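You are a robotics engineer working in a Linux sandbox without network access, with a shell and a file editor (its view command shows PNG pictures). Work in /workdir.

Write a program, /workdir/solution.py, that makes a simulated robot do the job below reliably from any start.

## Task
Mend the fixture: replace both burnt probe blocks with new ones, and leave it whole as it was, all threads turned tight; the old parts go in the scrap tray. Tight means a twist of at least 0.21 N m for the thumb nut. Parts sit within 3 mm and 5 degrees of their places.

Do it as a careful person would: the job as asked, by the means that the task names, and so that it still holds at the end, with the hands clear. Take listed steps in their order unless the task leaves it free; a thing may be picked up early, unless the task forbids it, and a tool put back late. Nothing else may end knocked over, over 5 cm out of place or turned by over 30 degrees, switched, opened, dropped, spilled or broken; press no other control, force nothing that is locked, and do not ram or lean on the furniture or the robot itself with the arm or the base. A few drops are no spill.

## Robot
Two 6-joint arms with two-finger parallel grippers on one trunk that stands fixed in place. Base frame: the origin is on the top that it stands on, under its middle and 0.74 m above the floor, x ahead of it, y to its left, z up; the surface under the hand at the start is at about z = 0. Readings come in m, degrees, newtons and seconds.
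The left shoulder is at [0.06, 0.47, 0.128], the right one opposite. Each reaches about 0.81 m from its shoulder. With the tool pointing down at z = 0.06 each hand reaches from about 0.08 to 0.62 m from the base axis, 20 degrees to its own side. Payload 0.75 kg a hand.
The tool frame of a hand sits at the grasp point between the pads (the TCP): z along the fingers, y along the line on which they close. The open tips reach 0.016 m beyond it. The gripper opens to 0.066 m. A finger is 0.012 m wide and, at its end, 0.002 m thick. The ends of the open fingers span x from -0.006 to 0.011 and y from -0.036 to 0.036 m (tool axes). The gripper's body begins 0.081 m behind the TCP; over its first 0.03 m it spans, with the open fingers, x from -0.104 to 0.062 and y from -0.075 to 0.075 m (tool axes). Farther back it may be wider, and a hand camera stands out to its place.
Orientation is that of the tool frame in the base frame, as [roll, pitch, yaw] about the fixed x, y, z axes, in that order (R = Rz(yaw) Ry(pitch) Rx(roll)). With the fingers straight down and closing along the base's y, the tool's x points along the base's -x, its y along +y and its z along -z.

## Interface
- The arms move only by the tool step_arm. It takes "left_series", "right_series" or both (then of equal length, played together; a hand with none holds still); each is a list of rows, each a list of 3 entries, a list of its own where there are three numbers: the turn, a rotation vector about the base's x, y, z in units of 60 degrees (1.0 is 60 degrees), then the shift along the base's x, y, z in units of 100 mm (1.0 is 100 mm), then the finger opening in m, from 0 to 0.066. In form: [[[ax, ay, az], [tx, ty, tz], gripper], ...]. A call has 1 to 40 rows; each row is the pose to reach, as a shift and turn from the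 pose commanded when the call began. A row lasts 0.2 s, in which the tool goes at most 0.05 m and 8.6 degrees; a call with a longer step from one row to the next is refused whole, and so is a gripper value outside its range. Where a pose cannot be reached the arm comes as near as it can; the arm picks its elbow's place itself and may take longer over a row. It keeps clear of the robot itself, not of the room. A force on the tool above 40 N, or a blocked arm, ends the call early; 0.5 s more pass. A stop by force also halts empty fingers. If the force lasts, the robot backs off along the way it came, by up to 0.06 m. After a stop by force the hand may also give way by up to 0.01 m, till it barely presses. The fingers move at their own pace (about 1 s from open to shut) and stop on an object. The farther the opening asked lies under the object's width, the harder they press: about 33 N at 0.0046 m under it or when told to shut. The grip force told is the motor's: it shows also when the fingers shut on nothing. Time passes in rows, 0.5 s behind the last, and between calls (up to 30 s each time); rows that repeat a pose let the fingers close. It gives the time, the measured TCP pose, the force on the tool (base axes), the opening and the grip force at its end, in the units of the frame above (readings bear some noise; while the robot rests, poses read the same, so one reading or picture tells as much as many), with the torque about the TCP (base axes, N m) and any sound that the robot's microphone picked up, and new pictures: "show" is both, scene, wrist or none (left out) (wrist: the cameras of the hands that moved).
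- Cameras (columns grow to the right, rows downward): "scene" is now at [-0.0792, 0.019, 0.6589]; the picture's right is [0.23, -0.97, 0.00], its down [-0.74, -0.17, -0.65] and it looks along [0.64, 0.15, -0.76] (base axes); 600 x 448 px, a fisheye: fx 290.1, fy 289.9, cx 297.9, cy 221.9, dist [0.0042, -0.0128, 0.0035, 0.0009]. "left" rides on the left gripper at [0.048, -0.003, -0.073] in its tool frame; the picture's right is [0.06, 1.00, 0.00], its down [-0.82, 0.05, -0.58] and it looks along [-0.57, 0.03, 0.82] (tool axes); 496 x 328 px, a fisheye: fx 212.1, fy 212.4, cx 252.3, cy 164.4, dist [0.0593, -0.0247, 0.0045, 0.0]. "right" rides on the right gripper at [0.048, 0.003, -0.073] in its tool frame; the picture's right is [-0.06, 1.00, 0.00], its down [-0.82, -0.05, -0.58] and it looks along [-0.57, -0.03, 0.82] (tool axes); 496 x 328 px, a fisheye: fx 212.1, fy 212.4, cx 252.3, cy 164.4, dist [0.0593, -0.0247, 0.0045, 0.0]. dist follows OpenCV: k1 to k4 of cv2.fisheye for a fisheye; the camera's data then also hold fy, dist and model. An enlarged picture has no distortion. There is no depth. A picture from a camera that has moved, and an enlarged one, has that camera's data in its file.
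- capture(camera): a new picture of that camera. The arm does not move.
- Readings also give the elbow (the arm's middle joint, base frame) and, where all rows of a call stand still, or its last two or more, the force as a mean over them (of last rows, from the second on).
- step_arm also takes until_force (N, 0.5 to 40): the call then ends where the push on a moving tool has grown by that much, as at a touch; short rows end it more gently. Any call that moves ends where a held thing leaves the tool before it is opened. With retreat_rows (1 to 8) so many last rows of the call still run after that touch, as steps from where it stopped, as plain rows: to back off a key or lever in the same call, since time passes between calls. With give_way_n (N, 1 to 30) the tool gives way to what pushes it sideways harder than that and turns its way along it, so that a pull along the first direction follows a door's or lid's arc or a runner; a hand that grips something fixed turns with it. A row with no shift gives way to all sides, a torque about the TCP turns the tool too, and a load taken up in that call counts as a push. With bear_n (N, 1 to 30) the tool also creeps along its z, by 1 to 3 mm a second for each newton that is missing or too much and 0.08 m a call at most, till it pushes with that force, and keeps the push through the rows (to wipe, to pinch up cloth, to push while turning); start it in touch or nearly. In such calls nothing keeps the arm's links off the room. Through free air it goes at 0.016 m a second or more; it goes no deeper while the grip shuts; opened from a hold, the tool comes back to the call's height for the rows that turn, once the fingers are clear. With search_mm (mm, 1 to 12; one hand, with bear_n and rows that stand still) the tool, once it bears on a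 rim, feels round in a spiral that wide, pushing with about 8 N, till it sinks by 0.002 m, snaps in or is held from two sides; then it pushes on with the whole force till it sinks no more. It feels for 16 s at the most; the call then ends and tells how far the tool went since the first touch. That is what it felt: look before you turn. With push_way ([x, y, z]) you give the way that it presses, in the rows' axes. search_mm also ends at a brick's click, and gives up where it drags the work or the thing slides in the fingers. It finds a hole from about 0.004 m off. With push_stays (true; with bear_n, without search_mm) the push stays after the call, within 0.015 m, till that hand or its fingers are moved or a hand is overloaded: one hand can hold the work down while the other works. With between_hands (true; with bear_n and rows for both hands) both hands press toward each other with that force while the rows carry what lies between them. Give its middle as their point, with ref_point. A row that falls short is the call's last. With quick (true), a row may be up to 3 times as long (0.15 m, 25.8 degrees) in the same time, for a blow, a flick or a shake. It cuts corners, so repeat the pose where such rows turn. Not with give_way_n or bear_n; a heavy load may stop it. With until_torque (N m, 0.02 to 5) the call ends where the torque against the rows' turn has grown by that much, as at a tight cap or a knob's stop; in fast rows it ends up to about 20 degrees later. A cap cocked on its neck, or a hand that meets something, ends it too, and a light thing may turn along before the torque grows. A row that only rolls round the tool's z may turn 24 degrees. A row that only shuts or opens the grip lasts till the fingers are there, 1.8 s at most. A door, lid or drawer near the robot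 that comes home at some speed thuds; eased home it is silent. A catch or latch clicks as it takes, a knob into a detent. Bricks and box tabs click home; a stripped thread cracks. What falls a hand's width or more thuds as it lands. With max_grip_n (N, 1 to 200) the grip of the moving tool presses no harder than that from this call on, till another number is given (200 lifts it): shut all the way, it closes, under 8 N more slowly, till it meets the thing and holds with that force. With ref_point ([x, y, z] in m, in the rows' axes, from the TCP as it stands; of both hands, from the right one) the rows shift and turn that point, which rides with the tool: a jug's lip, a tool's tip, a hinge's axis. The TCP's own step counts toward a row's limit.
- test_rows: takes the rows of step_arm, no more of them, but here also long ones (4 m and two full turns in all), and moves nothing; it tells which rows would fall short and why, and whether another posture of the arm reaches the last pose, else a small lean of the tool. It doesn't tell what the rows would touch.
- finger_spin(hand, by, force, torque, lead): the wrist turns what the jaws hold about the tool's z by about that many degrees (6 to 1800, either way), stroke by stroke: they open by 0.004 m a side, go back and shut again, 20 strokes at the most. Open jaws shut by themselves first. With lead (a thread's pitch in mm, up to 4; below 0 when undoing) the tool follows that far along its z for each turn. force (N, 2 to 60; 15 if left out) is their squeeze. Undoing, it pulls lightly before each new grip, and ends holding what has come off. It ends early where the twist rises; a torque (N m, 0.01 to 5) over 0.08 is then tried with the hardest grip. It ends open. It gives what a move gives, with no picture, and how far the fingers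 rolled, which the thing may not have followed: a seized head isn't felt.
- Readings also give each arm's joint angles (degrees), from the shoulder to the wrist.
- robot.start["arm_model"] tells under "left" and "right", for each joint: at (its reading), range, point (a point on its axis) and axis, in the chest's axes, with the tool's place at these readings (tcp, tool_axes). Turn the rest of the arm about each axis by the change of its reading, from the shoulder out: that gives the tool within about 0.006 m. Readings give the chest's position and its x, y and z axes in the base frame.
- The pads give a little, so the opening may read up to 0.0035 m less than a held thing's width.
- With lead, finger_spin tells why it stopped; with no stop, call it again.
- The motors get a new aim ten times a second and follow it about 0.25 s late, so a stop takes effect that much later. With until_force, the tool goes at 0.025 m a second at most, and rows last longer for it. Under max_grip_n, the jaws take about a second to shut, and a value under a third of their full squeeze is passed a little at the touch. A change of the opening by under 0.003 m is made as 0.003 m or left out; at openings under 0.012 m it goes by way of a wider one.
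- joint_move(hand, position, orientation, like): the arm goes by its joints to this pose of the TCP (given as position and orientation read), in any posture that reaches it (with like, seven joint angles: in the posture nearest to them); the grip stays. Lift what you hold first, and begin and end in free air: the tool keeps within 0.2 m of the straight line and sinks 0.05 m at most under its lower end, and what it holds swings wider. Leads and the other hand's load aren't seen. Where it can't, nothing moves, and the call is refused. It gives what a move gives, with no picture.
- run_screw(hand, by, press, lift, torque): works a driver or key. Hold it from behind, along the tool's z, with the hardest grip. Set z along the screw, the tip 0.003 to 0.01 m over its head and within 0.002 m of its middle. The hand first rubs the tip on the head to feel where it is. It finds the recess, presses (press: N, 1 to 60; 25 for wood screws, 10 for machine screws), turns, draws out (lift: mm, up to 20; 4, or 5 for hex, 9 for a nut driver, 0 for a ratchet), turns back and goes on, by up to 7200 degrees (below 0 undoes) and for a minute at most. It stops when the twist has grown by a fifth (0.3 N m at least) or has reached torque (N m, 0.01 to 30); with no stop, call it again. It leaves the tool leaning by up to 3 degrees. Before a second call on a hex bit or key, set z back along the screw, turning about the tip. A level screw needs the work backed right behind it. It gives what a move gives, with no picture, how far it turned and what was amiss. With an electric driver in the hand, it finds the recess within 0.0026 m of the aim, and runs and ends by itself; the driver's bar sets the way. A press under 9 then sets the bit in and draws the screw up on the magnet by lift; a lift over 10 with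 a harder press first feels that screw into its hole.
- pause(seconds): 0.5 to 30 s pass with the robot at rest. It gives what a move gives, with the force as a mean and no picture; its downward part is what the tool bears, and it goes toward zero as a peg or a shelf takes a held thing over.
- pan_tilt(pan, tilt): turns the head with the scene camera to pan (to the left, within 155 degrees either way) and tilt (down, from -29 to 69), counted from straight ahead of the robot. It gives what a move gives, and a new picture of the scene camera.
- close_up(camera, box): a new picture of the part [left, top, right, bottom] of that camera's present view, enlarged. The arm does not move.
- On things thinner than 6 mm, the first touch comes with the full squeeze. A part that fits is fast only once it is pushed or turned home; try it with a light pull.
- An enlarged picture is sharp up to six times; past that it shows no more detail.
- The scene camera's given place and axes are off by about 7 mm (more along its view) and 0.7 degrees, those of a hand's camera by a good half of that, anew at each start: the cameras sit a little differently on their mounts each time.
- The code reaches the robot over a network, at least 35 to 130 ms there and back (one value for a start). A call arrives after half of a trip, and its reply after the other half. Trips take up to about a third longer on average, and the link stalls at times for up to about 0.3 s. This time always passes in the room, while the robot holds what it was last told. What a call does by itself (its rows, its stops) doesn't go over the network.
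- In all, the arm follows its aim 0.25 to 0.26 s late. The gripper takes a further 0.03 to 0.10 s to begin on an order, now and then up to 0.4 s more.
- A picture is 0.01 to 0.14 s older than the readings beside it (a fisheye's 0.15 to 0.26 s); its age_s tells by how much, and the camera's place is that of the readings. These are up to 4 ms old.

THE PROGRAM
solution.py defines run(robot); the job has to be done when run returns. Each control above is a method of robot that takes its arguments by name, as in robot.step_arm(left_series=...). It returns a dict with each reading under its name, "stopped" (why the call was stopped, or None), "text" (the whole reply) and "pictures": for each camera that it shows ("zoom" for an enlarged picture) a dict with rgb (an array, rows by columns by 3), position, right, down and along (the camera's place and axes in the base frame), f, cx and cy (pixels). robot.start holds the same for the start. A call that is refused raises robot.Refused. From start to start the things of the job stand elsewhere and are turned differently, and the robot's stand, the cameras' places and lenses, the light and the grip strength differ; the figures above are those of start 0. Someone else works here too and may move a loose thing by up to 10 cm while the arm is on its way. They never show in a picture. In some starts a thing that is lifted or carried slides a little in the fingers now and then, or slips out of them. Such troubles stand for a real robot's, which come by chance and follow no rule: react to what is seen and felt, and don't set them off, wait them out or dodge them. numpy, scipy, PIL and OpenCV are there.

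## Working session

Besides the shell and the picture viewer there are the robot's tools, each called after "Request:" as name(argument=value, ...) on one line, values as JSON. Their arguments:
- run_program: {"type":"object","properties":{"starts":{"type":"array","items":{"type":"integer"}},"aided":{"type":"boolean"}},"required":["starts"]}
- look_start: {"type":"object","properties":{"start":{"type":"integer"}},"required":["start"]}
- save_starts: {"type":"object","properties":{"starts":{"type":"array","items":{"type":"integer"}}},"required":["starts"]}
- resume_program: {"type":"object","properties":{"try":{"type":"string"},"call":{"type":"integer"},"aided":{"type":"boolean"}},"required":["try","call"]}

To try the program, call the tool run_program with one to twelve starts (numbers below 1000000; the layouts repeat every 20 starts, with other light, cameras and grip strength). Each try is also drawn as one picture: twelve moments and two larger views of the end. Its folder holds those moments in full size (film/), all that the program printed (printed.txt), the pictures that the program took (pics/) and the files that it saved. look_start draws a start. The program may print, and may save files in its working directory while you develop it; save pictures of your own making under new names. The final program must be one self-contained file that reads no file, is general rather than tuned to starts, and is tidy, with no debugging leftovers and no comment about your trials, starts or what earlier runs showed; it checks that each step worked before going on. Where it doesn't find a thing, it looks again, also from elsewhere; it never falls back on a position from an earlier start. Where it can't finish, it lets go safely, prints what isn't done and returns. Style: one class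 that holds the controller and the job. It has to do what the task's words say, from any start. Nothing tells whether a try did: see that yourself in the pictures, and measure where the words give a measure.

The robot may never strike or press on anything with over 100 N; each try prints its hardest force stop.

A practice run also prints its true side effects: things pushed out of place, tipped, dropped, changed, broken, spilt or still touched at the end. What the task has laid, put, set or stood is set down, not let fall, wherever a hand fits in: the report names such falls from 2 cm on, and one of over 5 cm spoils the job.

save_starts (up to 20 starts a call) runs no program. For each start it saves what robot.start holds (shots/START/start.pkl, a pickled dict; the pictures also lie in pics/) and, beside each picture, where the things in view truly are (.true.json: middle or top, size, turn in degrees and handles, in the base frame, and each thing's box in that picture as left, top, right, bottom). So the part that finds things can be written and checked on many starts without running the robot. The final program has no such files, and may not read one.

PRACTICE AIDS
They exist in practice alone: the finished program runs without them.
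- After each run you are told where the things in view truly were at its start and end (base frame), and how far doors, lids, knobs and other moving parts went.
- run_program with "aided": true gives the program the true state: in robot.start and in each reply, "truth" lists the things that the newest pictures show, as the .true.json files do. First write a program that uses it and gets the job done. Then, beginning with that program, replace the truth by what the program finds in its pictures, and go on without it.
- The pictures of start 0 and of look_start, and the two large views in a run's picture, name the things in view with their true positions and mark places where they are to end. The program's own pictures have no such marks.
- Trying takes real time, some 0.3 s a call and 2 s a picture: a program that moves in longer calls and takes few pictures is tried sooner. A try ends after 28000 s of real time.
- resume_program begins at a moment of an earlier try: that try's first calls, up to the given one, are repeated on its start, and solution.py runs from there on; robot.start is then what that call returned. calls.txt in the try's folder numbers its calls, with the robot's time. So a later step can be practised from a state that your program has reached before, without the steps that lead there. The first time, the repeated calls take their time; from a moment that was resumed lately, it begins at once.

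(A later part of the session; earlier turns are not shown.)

Request:
resume_program(try="017_start17", call=482)

```text
start 17: the program ran to its end; ended at 1615 s after 100 calls; force stops 0; side effects: pf nest is still touched; picture: runs/018_start17/film.png
truly, at the start (base frame, m): probe block middle [0.194, -0.25, 0.023], turned -117.0 degrees; probe block middle [0.225, 0.0, 0.049], turned -90.0 degrees; probe block middle [0.167, -0.303, 0.023], turned -117.0 degrees; guide plate middle [0.225, 0.0, 0.053], turned -90.0 degrees; nest plate middle [0.225, 0.0, 0.063], turned -90.0 degrees; thumb nut middle [0.225, 0.07, 0.075], turned -90.0 degrees; thumb nut middle [0.225, -0.07, 0.075], turned -90.0 degrees; burnt probe block middle [0.225, 0.034, 0.049], turned -90.0 degrees; burnt probe block middle [0.225, -0.034, 0.049], turned -90.0 degrees; scrap tray inside top [0.305, 0.27, 0.004], turned -90.0 degrees; leaflet middle [0.515, 0.081, 0.133], turned -92.0 degrees; scrap tray middle [0.305, 0.27, 0.013], turned -90.0 degrees; block tray middle [0.18, -0.277, 0.008], turned -117.0 degrees
truly, at the end (base frame, m): probe block middle [0.225, 0.034, 0.049], turned -90.0 degrees; probe block middle [0.225, 0.0, 0.049], turned -90.0 degrees; probe block middle [0.225, -0.034, 0.049], turned -90.0 degrees; guide plate middle [0.225, -0.001, 0.053], turned -90.0 degrees; nest plate middle [0.224, -0.002, 0.094], turned -90.0 degrees; thumb nut middle [0.189, 0.186, 0.008], turned -155.0 degrees; thumb nut middle [0.359, -0.094, 0.008], turned 84.0 degrees; burnt probe block middle [0.304, 0.241, 0.023], turned -90.0 degrees; burnt probe block middle [0.302, 0.303, 0.023], turned -91.0 degrees; scrap tray inside top [0.305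, 0.27, 0.004], turned -90.0 degrees; leaflet middle [0.515, 0.081, 0.133], turned -92.0 degrees; block tray middle [0.18, -0.277, 0.008], turned -117.0 degrees; scrap tray middle [0.305, 0.27, 0.013], turned -90.0 degrees
lag 5.0
   [534] fit#5 sight_held share 0.93 d [ 0.02 -0.34  0.53 -1.2  -0.12 -0.2 ]
grasp [  0.06   0.2    2.5  -11.04  -0.09  -0.47]
   [536] t=1451.0 settle right n=2 ok=True miss [-0.07 -0.19  0.62 -0.1  -0.02  0.1 ]
bias (0.9, 0.9, -0.5)
    down [ 0.21  0.98 21.77  0.21 -0.08 -0.15] lag 2.1
    down [ 0.15  0.62 14.1   0.2   0.07 -0.  ] lag 1.5
    down [ 0.3   1.33  9.09  0.43 -0.01 -0.11] lag 3.9
    feel [-0.05  0.92  4.08  0.12  0.23  0.08] lag 0.1
   [542] fit#6 sight_held share 0.91 d [-0.01  0.03  0.04  0.8  -0.04  0.05]
grasp [  0.05   0.24   2.54 -10.25  -0.14  -0.41]
   [546] t=1485.8 settle right n=4 ok=True miss [-0.09 -1.39 -1.06 -0.29 -0.12 -0.15]
bias (-1.5, -1, 0)
    down [-1.48 -1.21 23.03  0.39 -0.2   0.  ] lag 5.2
    feel [-0.77 -0.22 21.24  0.4  -0.3   0.09] lag 3.1
    down [-0.75 -0.4  16.17  0.51 -0.37  0.08] lag 3.9
    feel [-0.93 -0.39 12.46  0.41 -0.25  0.06] lag 1.4
    down [-0.76 -0.47 10.31  1.02 -0.24  0.08] lag 6.9
    feel [-0.78 -0.18  7.86  0.43 -0.22  0.03] lag 2.5
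    down [-0.8  -0.05  2.68  0.65 -0.2   0.05] lag 3.8
   [555] fit#7 sight_held share 0.92 d [ 0.   -0.02 -0.06 -2.08 -0.02  0.05]
grasp [  0.05   0.21   2.48 -12.33  -0.14  -0.36]
   [559] t=1538.9 settle right n=4 ok=True miss [-0.83  0.69  0.53  0.18  0.11 -0.01]
bias (1.5, -1, 0)
    down [ 0.18  0.49 19.77  0.49  0.25  0.2 ] lag 0.3
    down [-0.54  0.05 11.64  0.4   0.21  0.32] lag 0.9
    down [-0.58 -0.07  4.66  0.63  0.05  0.32] lag 1.9
   [564] fit#8 sight_held share 0.94 d [ 0.   -0.    0.   -0.04 -0.02  0.01]
grasp [  0.05   0.21   2.49 -12.37  -0.16  -0.35]
   [568] t=1566.2 settle right n=4 ok=True miss [ 0.3   0.14 -0.11  0.06 -0.02 -0.34]
bias (1.2, 0, 0)
    down [ 0.72 -0.1  20.24  0.14  0.13  0.13] lag 1.4
    down [ 0.36  0.19 12.02  0.25  0.08  0.27] lag 0.8
    down [-0.23  0.37  6.48  0.46  0.12  0.4 ] lag 3.5
    feel [-0.31 -0.08  1.78  0.08  0.06  0.41] lag 0.2
   [574] fit#9 sight_held share 0.93 d [-0.    0.02 -0.03 -0.16 -0.03 -0.01]
grasp [  0.05   0.22   2.45 -12.53  -0.19  -0.36]
   [576] t=1594.4 settle right n=2 ok=True miss [ 0.39  0.28  0.38  0.07 -0.24  0.23]
bias (0, 1.2, 0)
    down [ 0.32  1.42 21.81  0.28 -0.01  0.21] lag 2.5
    down [-0.45  0.86 12.68  0.2   0.14  0.29] lag -0.1
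    down [-0.38  0.84  8.92  0.69 -0.12  0.57] lag 5.2
    feel [-0.62  0.17  3.21  0.03  0.11  0.32] lag -0.7
   [582] fit#10 sight_held share 0.93 d [0.01 0.05 0.08 0.68 0.04 0.01]
grasp [  0.06   0.28   2.52 -11.85  -0.15  -0.35]
```

```bash
cd /workdir && cut -c1-150 runs/018_start17/printed.txt | grep -v "settle\|fit#" | head -48
```

```text
bias (1.2, 0, 0)
    down [ 0.48 -1.55 20.25 -0.   -0.01  0.17] lag 2.2
    down [ 0.71 -0.56 14.73  0.12 -0.19  0.05] lag 3.5
    feel [ 0.63 -1.09 11.45  0.12 -0.08  0.11] lag 1.7
    down [ 0.67 -0.46  7.13  0.33 -0.15  0.21] lag 4.7
    feel [-0.19 -0.91  4.97  0.31  0.07  0.47] lag 2.9
grasp [ 0.03  0.46  1.81 -7.94  0.21 -0.18]
bias (-1.2, 0, 0)
    down [-1.77 -0.2  22.96  0.63 -0.24  0.16] lag 4.9
    feel [-0.81 -0.36 17.66  0.13 -0.12  0.09] lag -0.3
    down [-0.61 -0.29 10.39  0.35  0.02  0.16] lag 1.7
    down [-0.87  0.82  7.64  0.86 -0.17  0.15] lag 6.3
    feel [-0.33 -0.01  2.51  0.26  0.16  0.17] lag -0.1
grasp [ 0.04  0.6   1.9  -6.61  0.14 -0.17]
bias (0, 1.2, 0)
    down [ 0.56  1.33 20.39  0.33 -0.17  0.35] lag 1.2
    down [-0.16  0.96 12.14  0.26 -0.03  0.41] lag 0.7
    down [ 0.04  1.19 10.07  0.84 -0.32  0.69] lag 6.9
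    feel [-0.22  1.27  4.23  0.08  0.2   0.34] lag -0.7
grasp [ 0.05  0.51  1.98 -7.24  0.11 -0.17]
bias (0, -1.2, 0)
    down [-0.62 -0.44 20.54  0.42 -0.02  0.1 ] lag 2.0
    down [-0.34 -0.37 12.29  0.52  0.13  0.28] lag 0.8
    down [-0.58 -0.38 10.18  1.03 -0.16  0.36] lag 6.8
    feel [-0.53 -0.42  6.87  0.56  0.14  0.07] lag 1.8
    down [-0.51 -0.28  0.59  0.65  0.19  0.3 ] lag 2.7
grasp [ 0.05  0.44  1.92 -9.84  0.05 -0.27]
bias (0, 0, 1.0)
    down [-0.64  0.32 22.96  0.47  0.21  1.21] lag 3.9
    feel [ 0.19 -0.15 19.66  0.23  0.21  0.72] lag 1.6
    down [-0.1  -0.37 11.35  0.25  0.25  0.77] lag 0.7
    down [-0.01  1.1   9.72  1.05  0.06  0.87] lag 7.4
    feel [-0.05  1.06  9.61  0.84  0.07  0.94] lag 4.9
    feel [0.04 1.24 9.4  0.84 0.16 0.95] lag 4.8
    feel [0.01 1.35 9.4  0.74 0.26 0.96] lag 5.0
    feel [0.06 1.37 9.31 0.84 0.16 0.96] lag 4.9
    feel [-0.02  1.01  9.22  0.83  0.17  0.97] lag 5.0
grasp [  0.06   0.2    2.5  -11.04  -0.09  -0.47]
bias (0.9, 0.9, -0.5)
    down [ 0.21  0.98 21.77  0.21 -0.08 -0.15] lag 2.1
    down [ 0.15  0.62 14.1   0.2   0.07 -0.  ] lag 1.5
    down [ 0.3   1.33  9.09  0.43 -0.01 -0.11] lag 3.9
    feel [-0.05  0.92  4.08  0.12  0.23  0.08] lag 0.1
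grasp [  0.05   0.24   2.54 -10.25  -0.14  -0.41]
bias (-1.5, -1, 0)
    down [-1.48 -1.21 23.03  0.39 -0.2   0.  ] lag 5.2
    feel [-0.77 -0.22 21.24  0.4  -0.3   0.09] lag 3.1
    down [-0.75 -0.4  16.17  0.51 -0.37  0.08] lag 3.9
```

```bash
cd /workdir && wc -l dev/*.py && ls runs | tail -5
```

```text
  398 dev/a_geom.py
  338 dev/b_robot.py
    6 dev/build.py
  261 dev/c_job.py
   42 dev/ctl.py
   79 dev/hooks.py
   34 dev/lib.py
   15 dev/mont.py
   13 dev/plot.py
  170 dev/vis.py
   20 dev/x1.py
   35 dev/x2.py
   31 dev/x3.py
   16 dev/x4.py
   18 dev/x5.py
   11 dev/x6.py
   18 dev/x7.py
 1505 total
014_start17
015_start17
016_start17
017_start17
018_start17
```

```bash
cd /workdir && cat dev/a_geom.py
```

```text
"""Mend the probe fixture: take it apart, swap the burnt probe blocks, and build it up again.

The arms are soft and their readings are off by some degrees, so every fine move is measured with
the hand's camera: edge models of the fingers, the fixture and the parts are fitted to its pictures.
Poses are 4 x 4 matrices, lengths are in metres.
"""
import cv2
import numpy as np
from numpy.linalg import inv, norm
from scipy.ndimage import gaussian_filter1d, uniform_filter1d
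from scipy.optimize import least_squares
from scipy.spatial.transform import Rotation


# ---------------------------------------------------------------------------------------- geometry

def pose(position=(0, 0, 0), axes=None):
    T = np.eye(4)
    T[:3, 3] = position
    if axes is not None:
        T[:3, :3] = axes
    return T


def shift(x=0.0, y=0.0, z=0.0):
    return pose((x, y, z))


def spin(degrees):
    """A turn about z."""
    return twist([0, 0, 0, 0, 0, np.radians(degrees)])


def twist(v):
    return pose(v[:3], cv2.Rodrigues(np.array(v[3:], float))[0])


def untwist(T):
    return np.r_[T[:3, 3], Rotation.from_matrix(T[:3, :3]).as_rotvec()]


def gap(A, B):
    """The shift and the turn, in base axes, that take pose B to pose A."""
    return np.r_[A[:3, 3] - B[:3, 3], Rotation.from_matrix(A[:3, :3] @ B[:3, :3].T).as_rotvec()]


def moved(T, v):
    return pose(T[:3, 3] + v[:3], twist(v)[:3, :3] @ T[:3, :3])


def at_height(T, z):
    return pose((T[0, 3], T[1, 3], z), T[:3, :3])


def apply(T, points):
    return np.asarray(points) @ T[:3, :3].T + T[:3, 3]


def heading(T):
    return np.degrees(np.arctan2(T[1, 0], T[0, 0]))


def lean(T):
    """Degrees between the z axis and the vertical."""
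    return np.degrees(np.arccos(min(1.0, abs(T[2, 2]))))


def wrap(degrees, period=360):
    return (degrees + period / 2) % period - period / 2


def grid(*axes):
    return np.stack(np.meshgrid(*axes, indexing="ij"), -1).reshape(-1, len(axes))


def span(limit, step):
    n = int(round(limit / step))
    return np.arange(-n, n + 1) * step


def twists(vectors):
    T = np.tile(np.eye(4), (len(vectors), 1, 1))
    T[:, :3, 3] = vectors[:, :3]
    T[:, :3, :3] = Rotation.from_rotvec(vectors[:, 3:]).as_matrix()
    return T


def spread(mm, degrees):
    """Six standard deviations of a pose, from one or three in millimetres and in degrees."""
    return np.r_[np.ones(3) * mm / 1000, np.radians(np.ones(3) * degrees)]


# ------------------------------------------------------------------------------------------ shapes

def rect(size_x, size_y, x=0.0, y=0.0):
    return np.array([[-1, -1], [1, -1], [1, 1], [-1, 1]]) * [size_x / 2, size_y / 2] + [x, y]


def ring(diameter, x=0.0, y=0.0, corners=16):
    a = (np.arange(corners) + 0.5) * 2 * np.pi / corners
    return np.c_[np.cos(a), np.sin(a)] * diameter / 2 + [x, y]


def prism(outline, z0, z1, hue, holes=(), foot=True, upper=None):
    """A convex solid. One without a hue only hides things; without foot its lower edges aren't used."""
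    n = len(outline)
    i = np.arange(n)
    j = (i + 1) % n
    low = np.c_[outline, np.full(n, z0)]
    high = np.c_[outline if upper is None else upper, np.full(n, z1)]
    normals = np.cross(low[j] - low, high - low)
    normals /= norm(normals, axis=1)[:, None]
    planes = np.r_[np.c_[normals, -(normals * low).sum(1)], [[0, 0, 1, -z1], [0, 0, -1, z0]]]
    edges = [np.c_[high, high[j], i, np.full(n, n)], np.c_[low, high, i, (i - 1) % n]]
    if foot:
        edges.append(np.c_[low, low[j], i, np.full(n, n + 1)])
    return dict(hue=hue, planes=planes, edges=np.concatenate(edges), height=z1 - z0,
                middle=(low + high).mean(0) / 2, top=high.mean(0),
                holes=[np.c_[h, np.full(len(h), z1)] for h in holes])


def placed(solids, T):
    """The solids, moved by T."""
    back = inv(T)
    return [dict(s, planes=s["planes"] @ back, middle=apply(T, s["middle"]), top=apply(T, s["top"]),
                 edges=np.c_[apply(T, s["edges"][:, :3]), apply(T, s["edges"][:, 3:6]), s["edges"][:, 6:]],
                 holes=[apply(T, h) for h in s["holes"]]) for s in solids]


def unseen(solids):
    return [dict(s, hue=None) for s in solids]


def finger_tips(opening, length=0.024, margin=0.0):
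    """The tapering ends of both fingers, in the tool frame."""
    solids = []
    for side in (-1, 1):
        cuts = []
        for back in (length, 0.0):
            x0, x1 = -0.0013 - 0.357 * back - margin, 0.0087 + 0.196 * back + margin
            y0, y1 = -0.00015 + 0.099 * back - margin, 0.00146 + 0.45 * back + margin
            cuts.append(rect(x1 - x0, y1 - y0, (x0 + x1) / 2, side * (opening + y0 + y1) / 2))
        solids.append(prism(cuts[0], TIP - length, TIP + margin, "dark", foot=False, upper=cuts[1]))
    return solids


def gripper(opening):
    """What the gripper hides from its own camera."""
    knuckles = [prism(rect(0.03, 0.07, 0.017, side * (opening / 2 + 0.041)), -0.055, -0.032, None)
                for side in (-1, 1)]
    return unseen(finger_tips(opening, 0.065, 0.0004)) + knuckles


TIP = 0.016                       # the finger tips lie this far beyond the TCP
DOWN = np.diag([-1.0, 1, -1, 1])  # a tool that points down
STUDS = (-0.07, 0.07)             # along the fixture
POCKETS = (-0.034, 0.0, 0.034)
PITCH = 0.00125

BASE = ([prism(rect(0.11, 0.2), 0.0, 0.0295, "pale")]
        + [prism(ring(0.018, 0, y, 8), 0.03, 0.049, None) for y in STUDS]
        + [prism(ring(0.008, 0, y, 6), 0.049, 0.079, None) for y in STUDS])
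WINDOWS = [ring(0.023, 0, y) for y in POCKETS]
STUD_HOLES = [ring(0.009, 0, y, 8) for y in STUDS]


def block_shape(hue):
    return [prism(rect(0.036, 0.024), 0, 0.018, hue), prism(rect(0.018, 0.011), 0.018, 0.038, None)]


# Each part has its origin under its middle and is gripped across its x. seat: its height in the
# fixture; entry: the height at which it first meets the fixture; hold: where the finger tips take it.
KINDS = {
    "nut": dict(solids=[prism(ring(0.0305, corners=12), 0, 0.016, "gold", [ring(0.0088, corners=8)], foot=False)],
                hue="gold", size=(0.03, 0.03, 0.016), period=30, seat=0.067, entry=0.08, hold=0.005, opening=0.044),
    "nest plate": dict(solids=[prism(rect(0.054, 0.176), 0, 0.010, "blue", WINDOWS + STUD_HOLES)],
                       hue="blue", size=(0.054, 0.176, 0.010), period=180, seat=0.057, entry=0.08, hold=0.0015,
                       opening=0.066),
    "guide plate": dict(solids=[prism(rect(0.05, 0.176), 0, 0.008, "gold", WINDOWS + STUD_HOLES)],
                        hue="gold", size=(0.05, 0.176, 0.008), period=180, seat=0.049, entry=0.08, hold=0.0015,
                        opening=0.066),
    "block": dict(solids=block_shape("pale"), hue="pale", size=(0.036, 0.024, 0.018), period=180,
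                  seat=0.03, entry=0.049, hold=0.0095, opening=0.05),
    "burnt block": dict(solids=block_shape("brown"), hue="brown", size=(0.036, 0.024, 0.018), period=180,
                        seat=0.03, entry=0.049, hold=0.01, opening=0.05),
}


# ---------------------------------------------------------------------------------------- pictures

def camera_pose(picture):
    u, _, v = np.linalg.svd(np.array([picture["right"], picture["down"], picture["along"]]).T)
    return pose(picture["position"], u @ v)


def project(picture, points):
    """Pixels of points that are given in the camera's frame."""
    x, y, z = np.moveaxis(np.asarray(points, float), -1, 0)
    if "dist" in picture:
        r = np.hypot(x, y) + 1e-12
        angle = np.arctan2(r, z)
        scale = angle * np.polyval(np.r_[picture["dist"][::-1], 1], angle ** 2) / r
    else:
        scale = 1 / np.maximum(z, 1e-4)
    return np.stack([picture["cx"] + picture["f"] * scale * x,
                     picture["cy"] + picture.get("fy", picture["f"]) * scale * y], -1)


def ramp(x, zero, one):
    return np.clip((x - zero) / (one - zero), 0, 1)


def hue_map(rgb, hue):
    """How well each pixel suits a hue, from 0 to 1."""
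    rgb = np.asarray(rgb, np.float32)
    r, g, b = np.moveaxis(np.log(rgb + 8), -1, 0)
    if hue == "blue":
        return ramp(b - g, 0.12, 0.3) * ramp(b - r, 0.3, 0.5)
    if hue == "gold":
        return ramp(g - b, 0.25, 0.45) * ramp(r - g, -0.25, -0.08)
    if hue == "green":
        return ramp(g - r, 0.15, 0.3) * ramp(b - g, 0.08, -0.05)
    if hue == "red":
        return ramp(r - g, 0.55, 0.8) * ramp(g - b, 0.6, 0.4)
    if hue == "brown":
        return ramp(r - g, 0.08, 0.18) * ramp(r - g, 0.65, 0.5) * ramp(g - b, 0.02, 0.12) * ramp(g - b, 0.75, 0.55)
    if hue == "pale":
        return ramp(abs(r - g), 0.3, 0.18) * ramp(abs(b - g), 0.4, 0.27) * ramp(rgb.mean(-1), 45, 70)
    return ramp(rgb.mean(-1), 115, 90) * ramp(g - r, 0.33, 0.2) * ramp(b - r, 0.5, 0.35)


def pixels(image, uv):
    uv = uv.astype(np.float32)
    return cv2.remap(image, uv[..., 0], uv[..., 1], cv2.INTER_LINEAR)


def hidden(points, eye, solids):
    """Which points have a solid between them and the eye."""
    out = np.zeros(len(points), bool)
    for solid in solids:
        planes = solid["planes"]
        a = points @ planes[:, :3].T + planes[:, 3]
        b = planes[:, :3] @ eye + planes[:, 3]
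        t = a / np.where(abs(a - b) < 1e-12, 1e-12, a - b)
        enter = np.where((a > 0) & (b <= 0), t, 0).max(1)
        leave = np.where((a <= 0) & (b > 0), t, 1).min(1)
        out |= ~((a > 0) & (b > 0)).any(1) & (enter < leave)
    return out


def edge_points(solid, eye, step):
    """Rows of point, tangent, inward direction and a flag that marks the outline."""
    edges = solid["edges"]
    facing = solid["planes"] @ np.r_[eye, 1]
    one, other = facing[edges[:, 6].astype(int)], facing[edges[:, 7].astype(int)]
    outline = (one > 0) != (other > 0)
    broad = one * solid["height"] > 0.002 * norm(eye - solid["middle"])
    crease = (edges[:, 7] == len(facing) - 2) & (other > 0) & broad
    lines = [np.c_[edges[which, :6], np.tile(np.r_[inner, flag], (which.sum(), 1))]
             for which, inner, flag in ((outline, solid["middle"], 1), (crease, solid["top"], 0))]
    if facing[-2] > 0:
        lines += [np.c_[h, np.roll(h, -1, 0), 3 * h - 2 * h.mean(0), np.zeros(len(h))] for h in solid["holes"]]
    lines = np.concatenate(lines)
    way = lines[:, 3:6] - lines[:, :3]
    length = norm(way, axis=1)
    n = np.maximum(1, np.round(length / step)).astype(int)
    k = np.repeat(np.arange(len(lines)), n)
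    points = lines[k, :3] + way[k] * ((np.arange(len(k)) - (np.cumsum(n) - n)[k] + 0.5) / n[k])[:, None]
    inward = lines[k, 6:9] - points
    return np.c_[points, way[k] / length[k, None], inward / norm(inward, axis=1)[:, None], lines[k, 9]]


def visible_edges(view, solids, T, step):
    """The edge points of solids at pose T that a view shows, with their pixels and outward normals."""
    M = inv(view["camera"]) @ T
    eye = inv(M)[:3, 3]
    rows, hues = [], []
    for solid in solids:
        if solid["hue"]:
            e = edge_points(solid, eye, step)
            toward = eye - e[:, :3]
            near = e[:, :3] + 0.0008 * toward / norm(toward, axis=1)[:, None] + 0.0003 * e[:, 6:9]
            covered = hidden(near, eye, [s for s in solids if s is not solid])
            e = e[~covered & ~hidden(apply(T, near), view["camera"][:3, 3], view["screens"])]
            rows.append(e)
            hues += [solid["hue"]] * len(e)
    e, hues = np.concatenate(rows), np.array(hues)
    local = apply(M, e[:, :3])
    uv = project(view, local)
    along = project(view, apply(M, e[:, :3] + 1e-4 * e[:, 3:6])) - uv
    inward = project(view, apply(M, e[:, :3] + 1e-4 * e[:, 6:9])) - uv
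    normal = along[:, ::-1] * [-1, 1] / (norm(along, axis=1)[:, None] + 1e-12)
    normal *= np.where((inward * normal).sum(1) > 0, -1, 1)[:, None]
    shown = (local[:, 2] > 0.01) & (uv > 4).all(1) & (uv < np.array(view["rgb"].shape[1::-1]) - 5).all(1)
    return e[shown, :3], uv[shown], normal[shown], e[shown, 9] > 0, hues[shown]


def seek_edges(view, uv, normal, outline, hues, reach):
    """Search along the normals for edges with the right hue inside; gives offsets and scores."""
    s = span(reach + 5, 0.5)
    line = uv[:, None] + s[None, :, None] * normal[:, None]
    along = (normal[:, ::-1] * [-1, 1])[:, None]
    image = view["rgb"].astype(np.float32)
    profile = sum(pixels(image, line + k * along) for k in (-1, 0, 1)) / 3
    slope = 2 * norm(gaussian_filter1d(profile, 1.2, axis=1, order=1), axis=2)
    suits = np.zeros(slope.shape)
    for hue in set(hues):
        suits[hues == hue] = hue_map(profile[hues == hue], hue)
    suits = uniform_filter1d(suits, 5, axis=1)
    inside = np.roll(suits, 5, 1)
    fall = np.maximum(inside - np.roll(suits, -5, 1), 0)
    gate = np.where(outline[:, None], np.maximum(fall, 0.15 * inside), (inside + fall) / 2)
    peak = (slope >= np.roll(slope, 1, 1)) & (slope > np.roll(slope, -1, 1)) & (slope > 4) & (abs(s) <= reach)
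    score = peak * gate * slope / (slope + 12)
    i = np.arange(len(uv))
    j = np.clip((score * np.exp(-0.5 * (s / reach) ** 2)).argmax(1), 1, len(s) - 2)
    before, at, after = slope[i, j - 1], slope[i, j], slope[i, j + 1]
    return s[j] + 0.25 * np.clip((before - after) / np.minimum(before - 2 * at + after, -1e-6), -2, 2), score[i, j]


def outline_scores(view, solids, T, candidates, blur=3.0):
    """For candidate poses near T: how well the outline parts the solids' hue from its surroundings."""
    points, _, normal, outline, hues = visible_edges(view, solids, T, 0.004)
    score = np.zeros(len(candidates))
    M = inv(view["camera"]) @ candidates
    for hue in set(hues[outline]):
        k = outline & (hues == hue)
        uv = project(view, points[k] @ M[:, :3, :3].transpose(0, 2, 1) + M[:, None, :3, 3])
        suits = cv2.GaussianBlur(hue_map(view["rgb"], hue).astype(np.float32), (0, 0), blur)
        score += (pixels(suits, uv - 1.5 * blur * normal[k]) - pixels(suits, uv + 1.5 * blur * normal[k])).sum(1)
    return score / max(outline.sum(), 10)


def fit(sights, prior, sigma, start=None, reach=12, step=0.003):
    """Fit one pose to the edges in sights, a list of (view, solids).

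    Gives the pose, the share of edge points that agree with it, and what the pictures tell of it
    (an information matrix in its own axes).
    """
    T = prior if start is None else start
    stiffness = np.diag(sigma ** -2.0)
    for r in [reach * 0.55 ** k for k in range(8) if reach * 0.55 ** k > 2.6] + [2.5, 2.5]:
        found, scores = [], []
        for view, solids in sights:
            points, uv, normal, outline, hues = visible_edges(view, solids, T, step)
            if len(points):
                offset, score = seek_edges(view, uv, normal, outline, hues, r)
                found.append((view, inv(view["camera"]), points, normal, (uv * normal).sum(1) + offset))
                scores.append(score)
        if sum(map(len, scores)) < 12:
            return T, 0.0, np.zeros((6, 6))
        scores = np.concatenate(scores)

        def misses(at):
            return np.concatenate([(project(v, apply(back @ at, p)) * n).sum(1) - o for v, back, p, n, o in found])

        for scale in (r / 1.5, r / 2.5, r / 4):
            e = misses(T)
            J = np.stack([(misses(T @ twist(d)) - e) / 1e-5 for d in np.eye(6) * 1e-5], 1)
            weight = scores / (1 + (e / scale) ** 2) ** 2 / (2 * max(scale, 0.6)) ** 2
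            information = J.T @ (J * weight[:, None])
            pull = J.T @ (weight * e) + stiffness @ untwist(inv(prior) @ T)
            T = T @ twist(-np.linalg.solve(information + stiffness, pull))
    return T, float(np.mean((abs(misses(T)) < 1.3) & (scores > 0.08))), information


def plan_view(view, z):
    """The picture, laid onto the level z and sampled on MAP."""
    local = apply(inv(view["camera"]), np.dstack([MAP, np.full(MAP.shape[:2], z)]))
    return pixels(view["rgb"], np.where(local[..., 2:] > 0.01, project(view, local), -9))


CELL = 0.002
MAP = np.stack(np.meshgrid(np.arange(-0.1, 0.7, CELL), np.arange(-0.6, 0.6, CELL), indexing="ij"), -1)


def patches(view, hue, z, least, most):
    """Poses (x across, y along) of the patches of a hue on level z whose area lies between two bounds."""
    mask = (hue_map(plan_view(view, z), hue) > 0.5).astype(np.uint8)
    out = []
    for contour in cv2.findContours(mask, cv2.RETR_EXTERNAL, cv2.CHAIN_APPROX_SIMPLE)[0]:
        (column, row), (wide, high), angle = cv2.minAreaRect(contour)
        if least < (wide + 1) * (high + 1) * CELL ** 2 < most:
            x, y = MAP[0, 0] + np.array([row, column]) * CELL
            out.append(shift(x, y) @ spin(wrap((0 if wide > high else 90) - angle, 180)))
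    return out


def disc(radius):
    return cv2.getStructuringElement(cv2.MORPH_ELLIPSE, (2 * int(radius / CELL) + 1,) * 2)


def mark(mask, T, outline):
    """Fill an outline, given in the frame T, into a mask on MAP."""
    corners = (apply(T, np.c_[outline, np.zeros(len(outline))])[:, :2] - MAP[0, 0]) / CELL
    return cv2.fillPoly(mask, [np.round(corners[:, ::-1]).astype(np.int32)], 1)
```

```bash
cd /workdir && cat dev/b_robot.py
```

```text
# ----------------------------------------------------------------------------------------- the job

JOINTS = [0, 1, 3, 4, 5, 6]       # those of the seven readings that move
SIDE = {"left": 1, "right": -1}
WIDE = [98, 0, 398, 300]          # the part of a hand camera's view that holds the work
TRAVEL = 0.13                     # height of the TCP between places


class Trouble(Exception):
    """A step didn't work out."""


class FixtureRepair:
    """The controller of both arms, and the job."""

    def __init__(self, robot):
        self.robot = robot
        self.state = robot.start
        self.lens = {name: p for name, p in robot.start["pictures"].items()}
        self.hands = {}
        for hand in SIDE:
            model = robot.start["arm_model"][hand]
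            chest = np.array(robot.start["chest position"])
            axes = np.array(model["axis"])[JOINTS]
            u, _, v = np.linalg.svd(np.array(model["tool_axes"]).T)
            self.hands[hand] = dict(
                axes=axes / norm(axes, axis=1)[:, None], points=np.array(model["point"])[JOINTS] + chest,
                zero=np.radians(model["at"])[JOINTS], limits=np.radians(model["range"])[JOINTS],
                home=pose(model["tcp"] + chest, u @ v),
                mount=inv(self.reading(hand)) @ camera_pose(self.lens[hand]),
                errors=np.zeros(9), sightings=[], local=np.eye(4), rest=self.reading(hand),
                sag=np.zeros(3), opening=0.066, part=None, grasp=None)
        self.head = np.eye(4)
        self.fixture = None
        self.mat = self.tall = None
        self.parts = []

    # -- readings and kinematics

    def call(self, control, **arguments):
        reply = getattr(self.robot, control)(**arguments)
        if "left_position" in reply:
            self.state = reply
        return reply

    def reading(self, hand):
        axes = Rotation.from_euler("xyz", self.state[hand + "_orientation"], degrees=True).as_matrix()
        return pose(self.state[hand + "_position"], axes)

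    def joints(self, hand):
        return np.radians(self.state[hand + "_joint angles"])[JOINTS]

    def wrist(self, hand):
        """The last joint's angle, counted about the tool's z."""
        arm = self.hands[hand]
        return np.degrees(self.joints(hand)[5]) * np.sign(arm["axes"][5] @ arm["home"][:3, 2])

    def width(self, hand):
        return self.state[hand + "_grip_width"]

    def chain(self, hand, q):
        """The tool's pose and its Jacobian at these joint angles."""
        arm = self.hands[hand]
        T, axes, points = np.eye(4), [], []
        for axis, point, angle in zip(arm["axes"], arm["points"], q - arm["zero"]):
            axes.append(T[:3, :3] @ axis)
            points.append(apply(T, point))
            turn = cv2.Rodrigues(axis * angle)[0]
            T = T @ pose(point - turn @ point, turn)
        T = T @ arm["home"]
        return T, np.c_[np.cross(axes, T[:3, 3] - points), axes].T

    def corrected(self, hand, q, reading, errors):
        """Where the tool truly is, given six joint offsets and three of the arm's foot."""
        return pose(errors[6:]) @ self.chain(hand, q + errors[:6])[0] @ inv(self.chain(hand, q)[0]) @ reading

    def tool(self, hand):
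        arm = self.hands[hand]
        return arm["local"] @ self.corrected(hand, self.joints(hand), self.reading(hand), arm["errors"])

    def solve(self, hand, target):
        """The joint readings that bring the tool to the target, and how far it stays short."""
        arm = self.hands[hand]
        goal = pose(-arm["errors"][6:]) @ inv(arm["local"]) @ target
        x, y = goal[:2, 3] - arm["points"][0, :2]
        azimuth = np.degrees(np.arctan2(y, x))
        roll = wrap(heading(goal @ DOWN) - azimuth) * SIDE[hand]
        q = np.radians([-SIDE[hand] * azimuth, 10, 90, 0, 80, roll])
        for _ in range(30):
            T, J = self.chain(hand, q + arm["errors"][:6])
            miss = gap(goal, T)
            if norm(miss) < 1e-5:
                break
            q = q + np.clip(np.linalg.solve(J.T @ J + 1e-5 * np.eye(6), J.T @ miss), -0.3, 0.3)
            q = np.clip(q, np.maximum(arm["limits"][:, 0], [-9, -9, 0.35, -9, -9, -9]), arm["limits"][:, 1])
        return q, norm(miss)

    def radius(self, hand, T):
        return norm(T[:2, 3] - self.hands[hand]["points"][0, :2])

    def nearer(self, T):
        return min(SIDE, key=lambda hand: self.radius(hand, T) + 0.002 * SIDE[hand])

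    # -- motion

    def play(self, hand, steps, **options):
        """Run rows of shifts and turns; rest follows where the tool would be without friction."""
        arm, steps = self.hands[hand], np.array(steps)
        rows = [[(v[3:] / np.radians(60)).tolist(), (v[:3] * 10).tolist(), arm["opening"]] for v in steps]
        reply = self.call("step_arm", **{hand + "_series": rows}, **options)
        short = "out of reach" in reply["text"]
        arm["rest"] = moved(arm["rest"], steps[-1])
        if reply["stopped"] or short:
            arm["rest"] = shift(z=-0.02 * self.radius(hand, self.reading(hand))) @ self.reading(hand)
        if arm["part"] and not self.holds(hand, arm["part"]):
            raise Trouble(f"the {arm['part']['kind']} left the fingers")
        if short or (reply["stopped"] and not options):
            raise Trouble(reply["stopped"] or "a pose is out of reach")
        return reply

    def way_to(self, hand, target):
        """The shift and turn that the command needs for the tool to reach the target."""
        q, _ = self.solve(hand, target)
        goal = self.chain(hand, q)[0] @ inv(self.chain(hand, self.joints(hand))[0]) @ self.reading(hand)
        return gap(goal, self.hands[hand]["rest"])

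    def move(self, hand, target, pace=0.03):
        """Go straight to the target; friction leaves the tool some millimetres off."""
        now = self.tool(hand)
        q_from, q_to = self.joints(hand), self.solve(hand, target)[0]
        turn = SIDE[hand] * np.degrees((q_to[5] - q_from[5]) - (q_to[0] - q_from[0]))
        if abs(turn) > 150:
            halfway = pose((now[:3, 3] + target[:3, 3]) / 2) @ spin(heading(now @ DOWN) + turn / 2) @ DOWN
            self.move(hand, halfway, pace)
        way = self.way_to(hand, target)
        n = int(np.ceil(max(norm(way[:3]) / pace, np.degrees(norm(way[3:])) / 7, 1)))
        share = np.cumsum(np.r_[0.4, np.ones(n - 1), 0.6])
        share = share / share[-1]
        for first in range(0, len(share), 40):
            done = share[first - 1] if first else 0
            self.play(hand, np.outer(share[first:first + 40] - done, way))

    def dither(self, hand, path, sizes):
        """Follow a path while all joints swing to and fro, which frees them of their friction."""
        load = np.interp(self.radius(hand, self.reading(hand)), [0.3, 0.55], [0.55, 1.0])
        wave = self.chain(hand, self.joints(hand))[1] @ np.radians([0.25, load, -0.65, -0.4, 0.4, 0.3])
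        self.play(hand, path + np.outer(sizes * (-1) ** np.arange(len(sizes)), wave))

    def shake(self, hand, way, pace=0.004, fade=12):
        """A short, exact move."""
        n = int(np.clip(np.ceil(norm(way[:3]) / pace), 1, 24))
        sizes = np.r_[np.full(n, 2.0), np.linspace(2.2, 0.4, fade), 0]
        self.dither(hand, np.outer(np.minimum(np.arange(1, len(sizes) + 1) / n, 1), way), sizes)

    def settle(self, hand, target, across=0.001, height=0.002, tries=4, pace=0.004):
        """Bring the tool to a nearby target in free air, to within the given bounds."""
        arm = self.hands[hand]
        for attempt in range(tries):
            way = self.way_to(hand, target)
            if attempt and norm(way[:3]) < 0.002:
                way = 0.7 * way
            self.shake(hand, way, pace)
            arm["rest"] = self.reading(hand)
            miss = gap(target, self.tool(hand))
            if norm(miss[:2]) < across and abs(miss[2]) < height and norm(miss[3:]) < np.radians(0.6):
                return True
        return norm(miss[:2]) < 3 * across and abs(miss[2]) < 2 * height

    def roll(self, hand, angle, opening=None, rise=0.0, pace=22, **options):
        """Set the fingers, then turn the last joint to an angle, and no other joint with it."""
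        arm = self.hands[hand]
        degrees = angle - self.wrist(hand)
        n = int(np.ceil(abs(degrees) / pace + 1e-6))
        share = np.arange(1 if opening is None else 0, n + 1) / n
        arm["opening"] = arm["opening"] if opening is None else opening
        axis = arm["rest"][:3, 2] + arm["sag"]
        rest = shift(z=rise) @ arm["rest"] @ spin(degrees)
        reply = self.play(hand, np.outer(share, np.r_[0, 0, rise, axis / norm(axis) * np.radians(degrees)]), **options)
        if not reply["stopped"]:
            arm["rest"] = rest
        return reply

    def learn_sag(self, hand, angle):
        """Roll in free air; the tool's wobble tells how far it hangs off its commanded axis."""
        arm = self.hands[hand]
        before, degrees = self.reading(hand), angle - self.wrist(hand)
        self.roll(hand, angle)
        wobble = complex(*(self.reading(hand)[:3, 2] - before[:3, 2])[:2])
        off = wobble / (np.exp(-1j * np.radians(degrees)) - 1)
        arm["sag"] = arm["sag"] + [off.real, off.imag, 0]
        arm["rest"] = self.reading(hand)

    def grip(self, hand, opening):
        self.hands[hand]["opening"] = opening
        for _ in range(3):
            before = self.width(hand)
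            self.play(hand, np.zeros((1, 6)))
            if abs(self.width(hand) - opening) < 0.0015 or abs(self.width(hand) - before) < 0.0005:
                break
            if opening == 0 and self.state[hand + "_finger_force"] > 15:
                break

    def rise(self, hand, z=TRAVEL):
        for _ in range(3):
            now = self.tool(hand)
            if now[2, 3] > z - 0.004:
                break
            self.play(hand, np.outer(np.linspace(0, 1, 7)[1:], [0, 0, min(z - now[2, 3] + 0.004, 0.2), 0, 0, 0]))

    def go(self, hand, target):
        """Travel to a pose in free air, by way of a safe height."""
        self.rise(hand)
        if norm(gap(target, self.tool(hand))[:2]) > 0.02 and target[2, 3] < TRAVEL - 0.005:
            self.move(hand, at_height(target, TRAVEL))
        self.move(hand, target)

    def park(self, hand):
        spot = shift(0.24, 0.44 * SIDE[hand], 0.24) @ DOWN
        if norm(gap(spot, self.tool(hand))[:3]) > 0.03:
            self.rise(hand, 0.15)
            self.move(hand, spot, 0.04)

    # -- seeing

    def hand_view(self, hand, box=WIDE):
        arm = self.hands[hand]
        picture = self.call("close_up", camera=hand, box=box)["pictures"]["zoom"]
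        tool = self.tool(hand)
        return dict(picture, camera=tool @ arm["mount"], screens=placed(gripper(self.width(hand)), tool))

    def scene_view(self, around=None, radius=0.0):
        """The whole view of the scene camera, or an enlarged part round a point."""
        if around is None:
            picture = self.lens["scene"] = self.call("capture", camera="scene")["pictures"]["scene"]
        else:
            lens = self.lens["scene"]
            box = self.box_round(lens, self.head @ camera_pose(lens), around, radius)
            picture = self.call("close_up", camera="scene", box=box)["pictures"]["zoom"]
        return dict(picture, camera=self.head @ camera_pose(picture), screens=[])

    @staticmethod
    def box_round(lens, camera, point, radius):
        local = apply(inv(camera), point)
        size = np.array(lens["rgb"].shape[1::-1])
        half = np.clip(lens["f"] * radius / norm(local), 40, 150)
        middle = np.clip(project(lens, local), half, size - half)
        return [int(v) for v in np.r_[middle - half, middle + half]]

    def calibrate_camera(self, hand):
        """Find where the hand's camera sits, from the outlines of the fingers at two openings."""
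        arm = self.hands[hand]
        sights = []
        for opening, box in ((0.03, [168, 70, 338, 240]), (0.066, [138, 40, 368, 270])):
            self.grip(hand, opening)
            picture = self.call("close_up", camera=hand, box=box)["pictures"]["zoom"]
            sights.append((dict(picture, camera=arm["mount"], screens=[]), finger_tips(self.width(hand))))
        steps = span(0.013, 0.001)
        candidates = twists(grid(steps, steps, steps, [0], [0], [0]))
        scores = sum(outline_scores(view, tips, np.eye(4), candidates) for view, tips in sights)
        T, share, _ = fit(sights, np.eye(4), spread(6, 0.25), candidates[scores.argmax()], 10, 0.001)
        if share > 0.7:
            arm["mount"] = inv(T) @ arm["mount"]
        return share > 0.7

    def fixture_shape(self):
        """The base with the parts that are on it, in the fixture's frame."""
        solids = list(BASE)
        for part in self.parts:
            if part["fitted"]:
                own = part["solids"] if "block" not in part["kind"] else unseen(part["solids"])
                solids += placed(own, part["place"])
        return solids

    def sight_fixture(self, hand, view=None):
        """Measure the true pose of the hand against the fixture, and improve the arm's model by it."""
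        arm = self.hands[hand]
        view = view or self.hand_view(hand)
        tool, solids = self.tool(hand), self.fixture_shape()
        if arm["part"]:
            view = dict(view, screens=view["screens"] + placed(arm["part"]["solids"], tool @ arm["grasp"]))
        share = 0
        if len(arm["sightings"]) > 1:
            T, share, information = fit([(view, solids)], self.fixture, spread(2, 0.6))
        if share < 0.6:
            turns = twists(np.radians(grid([0], [0], [0], span(16, 2), span(16, 2), span(9, 3))))
            candidates = view["camera"] @ turns @ inv(view["camera"]) @ self.fixture
            best = candidates[outline_scores(view, solids, self.fixture, candidates, 4).argmax()]
            T, share, information = fit([(view, solids)], self.fixture, spread(15, 6), best, 24)
        if share < 0.6:
            return False
        true = self.fixture @ inv(T) @ tool
        covariance = inv(information + np.diag(spread(20, 8) ** -2.0)) + np.diag(spread(0.3, 0.12) ** 2)
        arm["sightings"].append((self.joints(hand), self.reading(hand), true, np.linalg.cholesky(inv(covariance)).T))
        self.refit_arm(hand)
        arm["local"] = true @ inv(self.corrected(hand, self.joints(hand), self.reading(hand), arm["errors"]))
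        return True

    def refit_arm(self, hand):
        arm = self.hands[hand]
        sigma = np.r_[np.radians([2, 1, 1, 6, 2.5, 4]), 0.006, 0.006, 0.003]
        sightings = arm["sightings"][:3] + arm["sightings"][3:][-7:]

        def misses(errors):
            return np.concatenate([errors / sigma] + [
                weight @ untwist(inv(self.fixture) @ true @ inv(self.corrected(hand, q, reading, errors)) @ self.fixture)
                for q, reading, true, weight in sightings])

        arm["errors"] = least_squares(misses, arm["errors"], x_scale=sigma, loss="soft_l1", max_nfev=8).x

    def find_fixture(self):
        """Find the fixture with the scene camera, and correct that camera's pose by it."""
        solids = self.fixture_shape()
        for pan, tilt in ((0, 58), (20, 50), (-20, 50), (0, 40)):
            self.call("pan_tilt", pan=pan, tilt=tilt)
            view = self.scene_view()
            nearby = twists(grid(span(0.02, 0.004), span(0.02, 0.004), [0], [0], [0], np.radians(span(6, 3))))
            guesses = []
            for T in patches(view, "blue", 0.067, 0.004, 0.02):
                scores = outline_scores(view, solids, T, T @ nearby, 1.0)
                guesses.append((scores.max(), T @ nearby[scores.argmax()]))
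            for _, guess in sorted(guesses, key=lambda g: -g[0])[:2]:
                view = self.scene_view(apply(guess, (0, 0, 0.04)), 0.14)
                T, share, _ = fit([(view, solids)], guess, spread([20, 20, 8], [0.7, 0.7, 10]), reach=24)
                if share > 0.65:
                    ray = T[:3, 3] - view["camera"][:3, 3]
                    self.fixture = at_height(pose(T[:3, 3] - 0.3 * ray * T[2, 3] / ray[2]), 0) @ spin(heading(T))
                    self.head = self.fixture @ inv(T)
                    return True
        return False

    def calibrate_arm(self, hand):
        """Look at the fixture from a few poses."""
        side = SIDE[hand]
        for x, y, z, turn in ((0, 0.11, 0.19, -90), (-0.03, 0.13, 0.14, -60), (0, 0.07, 0.135, -90)):
            self.move(hand, self.fixture @ shift(x, side * y, z) @ spin(side * turn) @ DOWN)
            self.sight_fixture(hand)
        return len(self.hands[hand]["sightings"]) > 1
```

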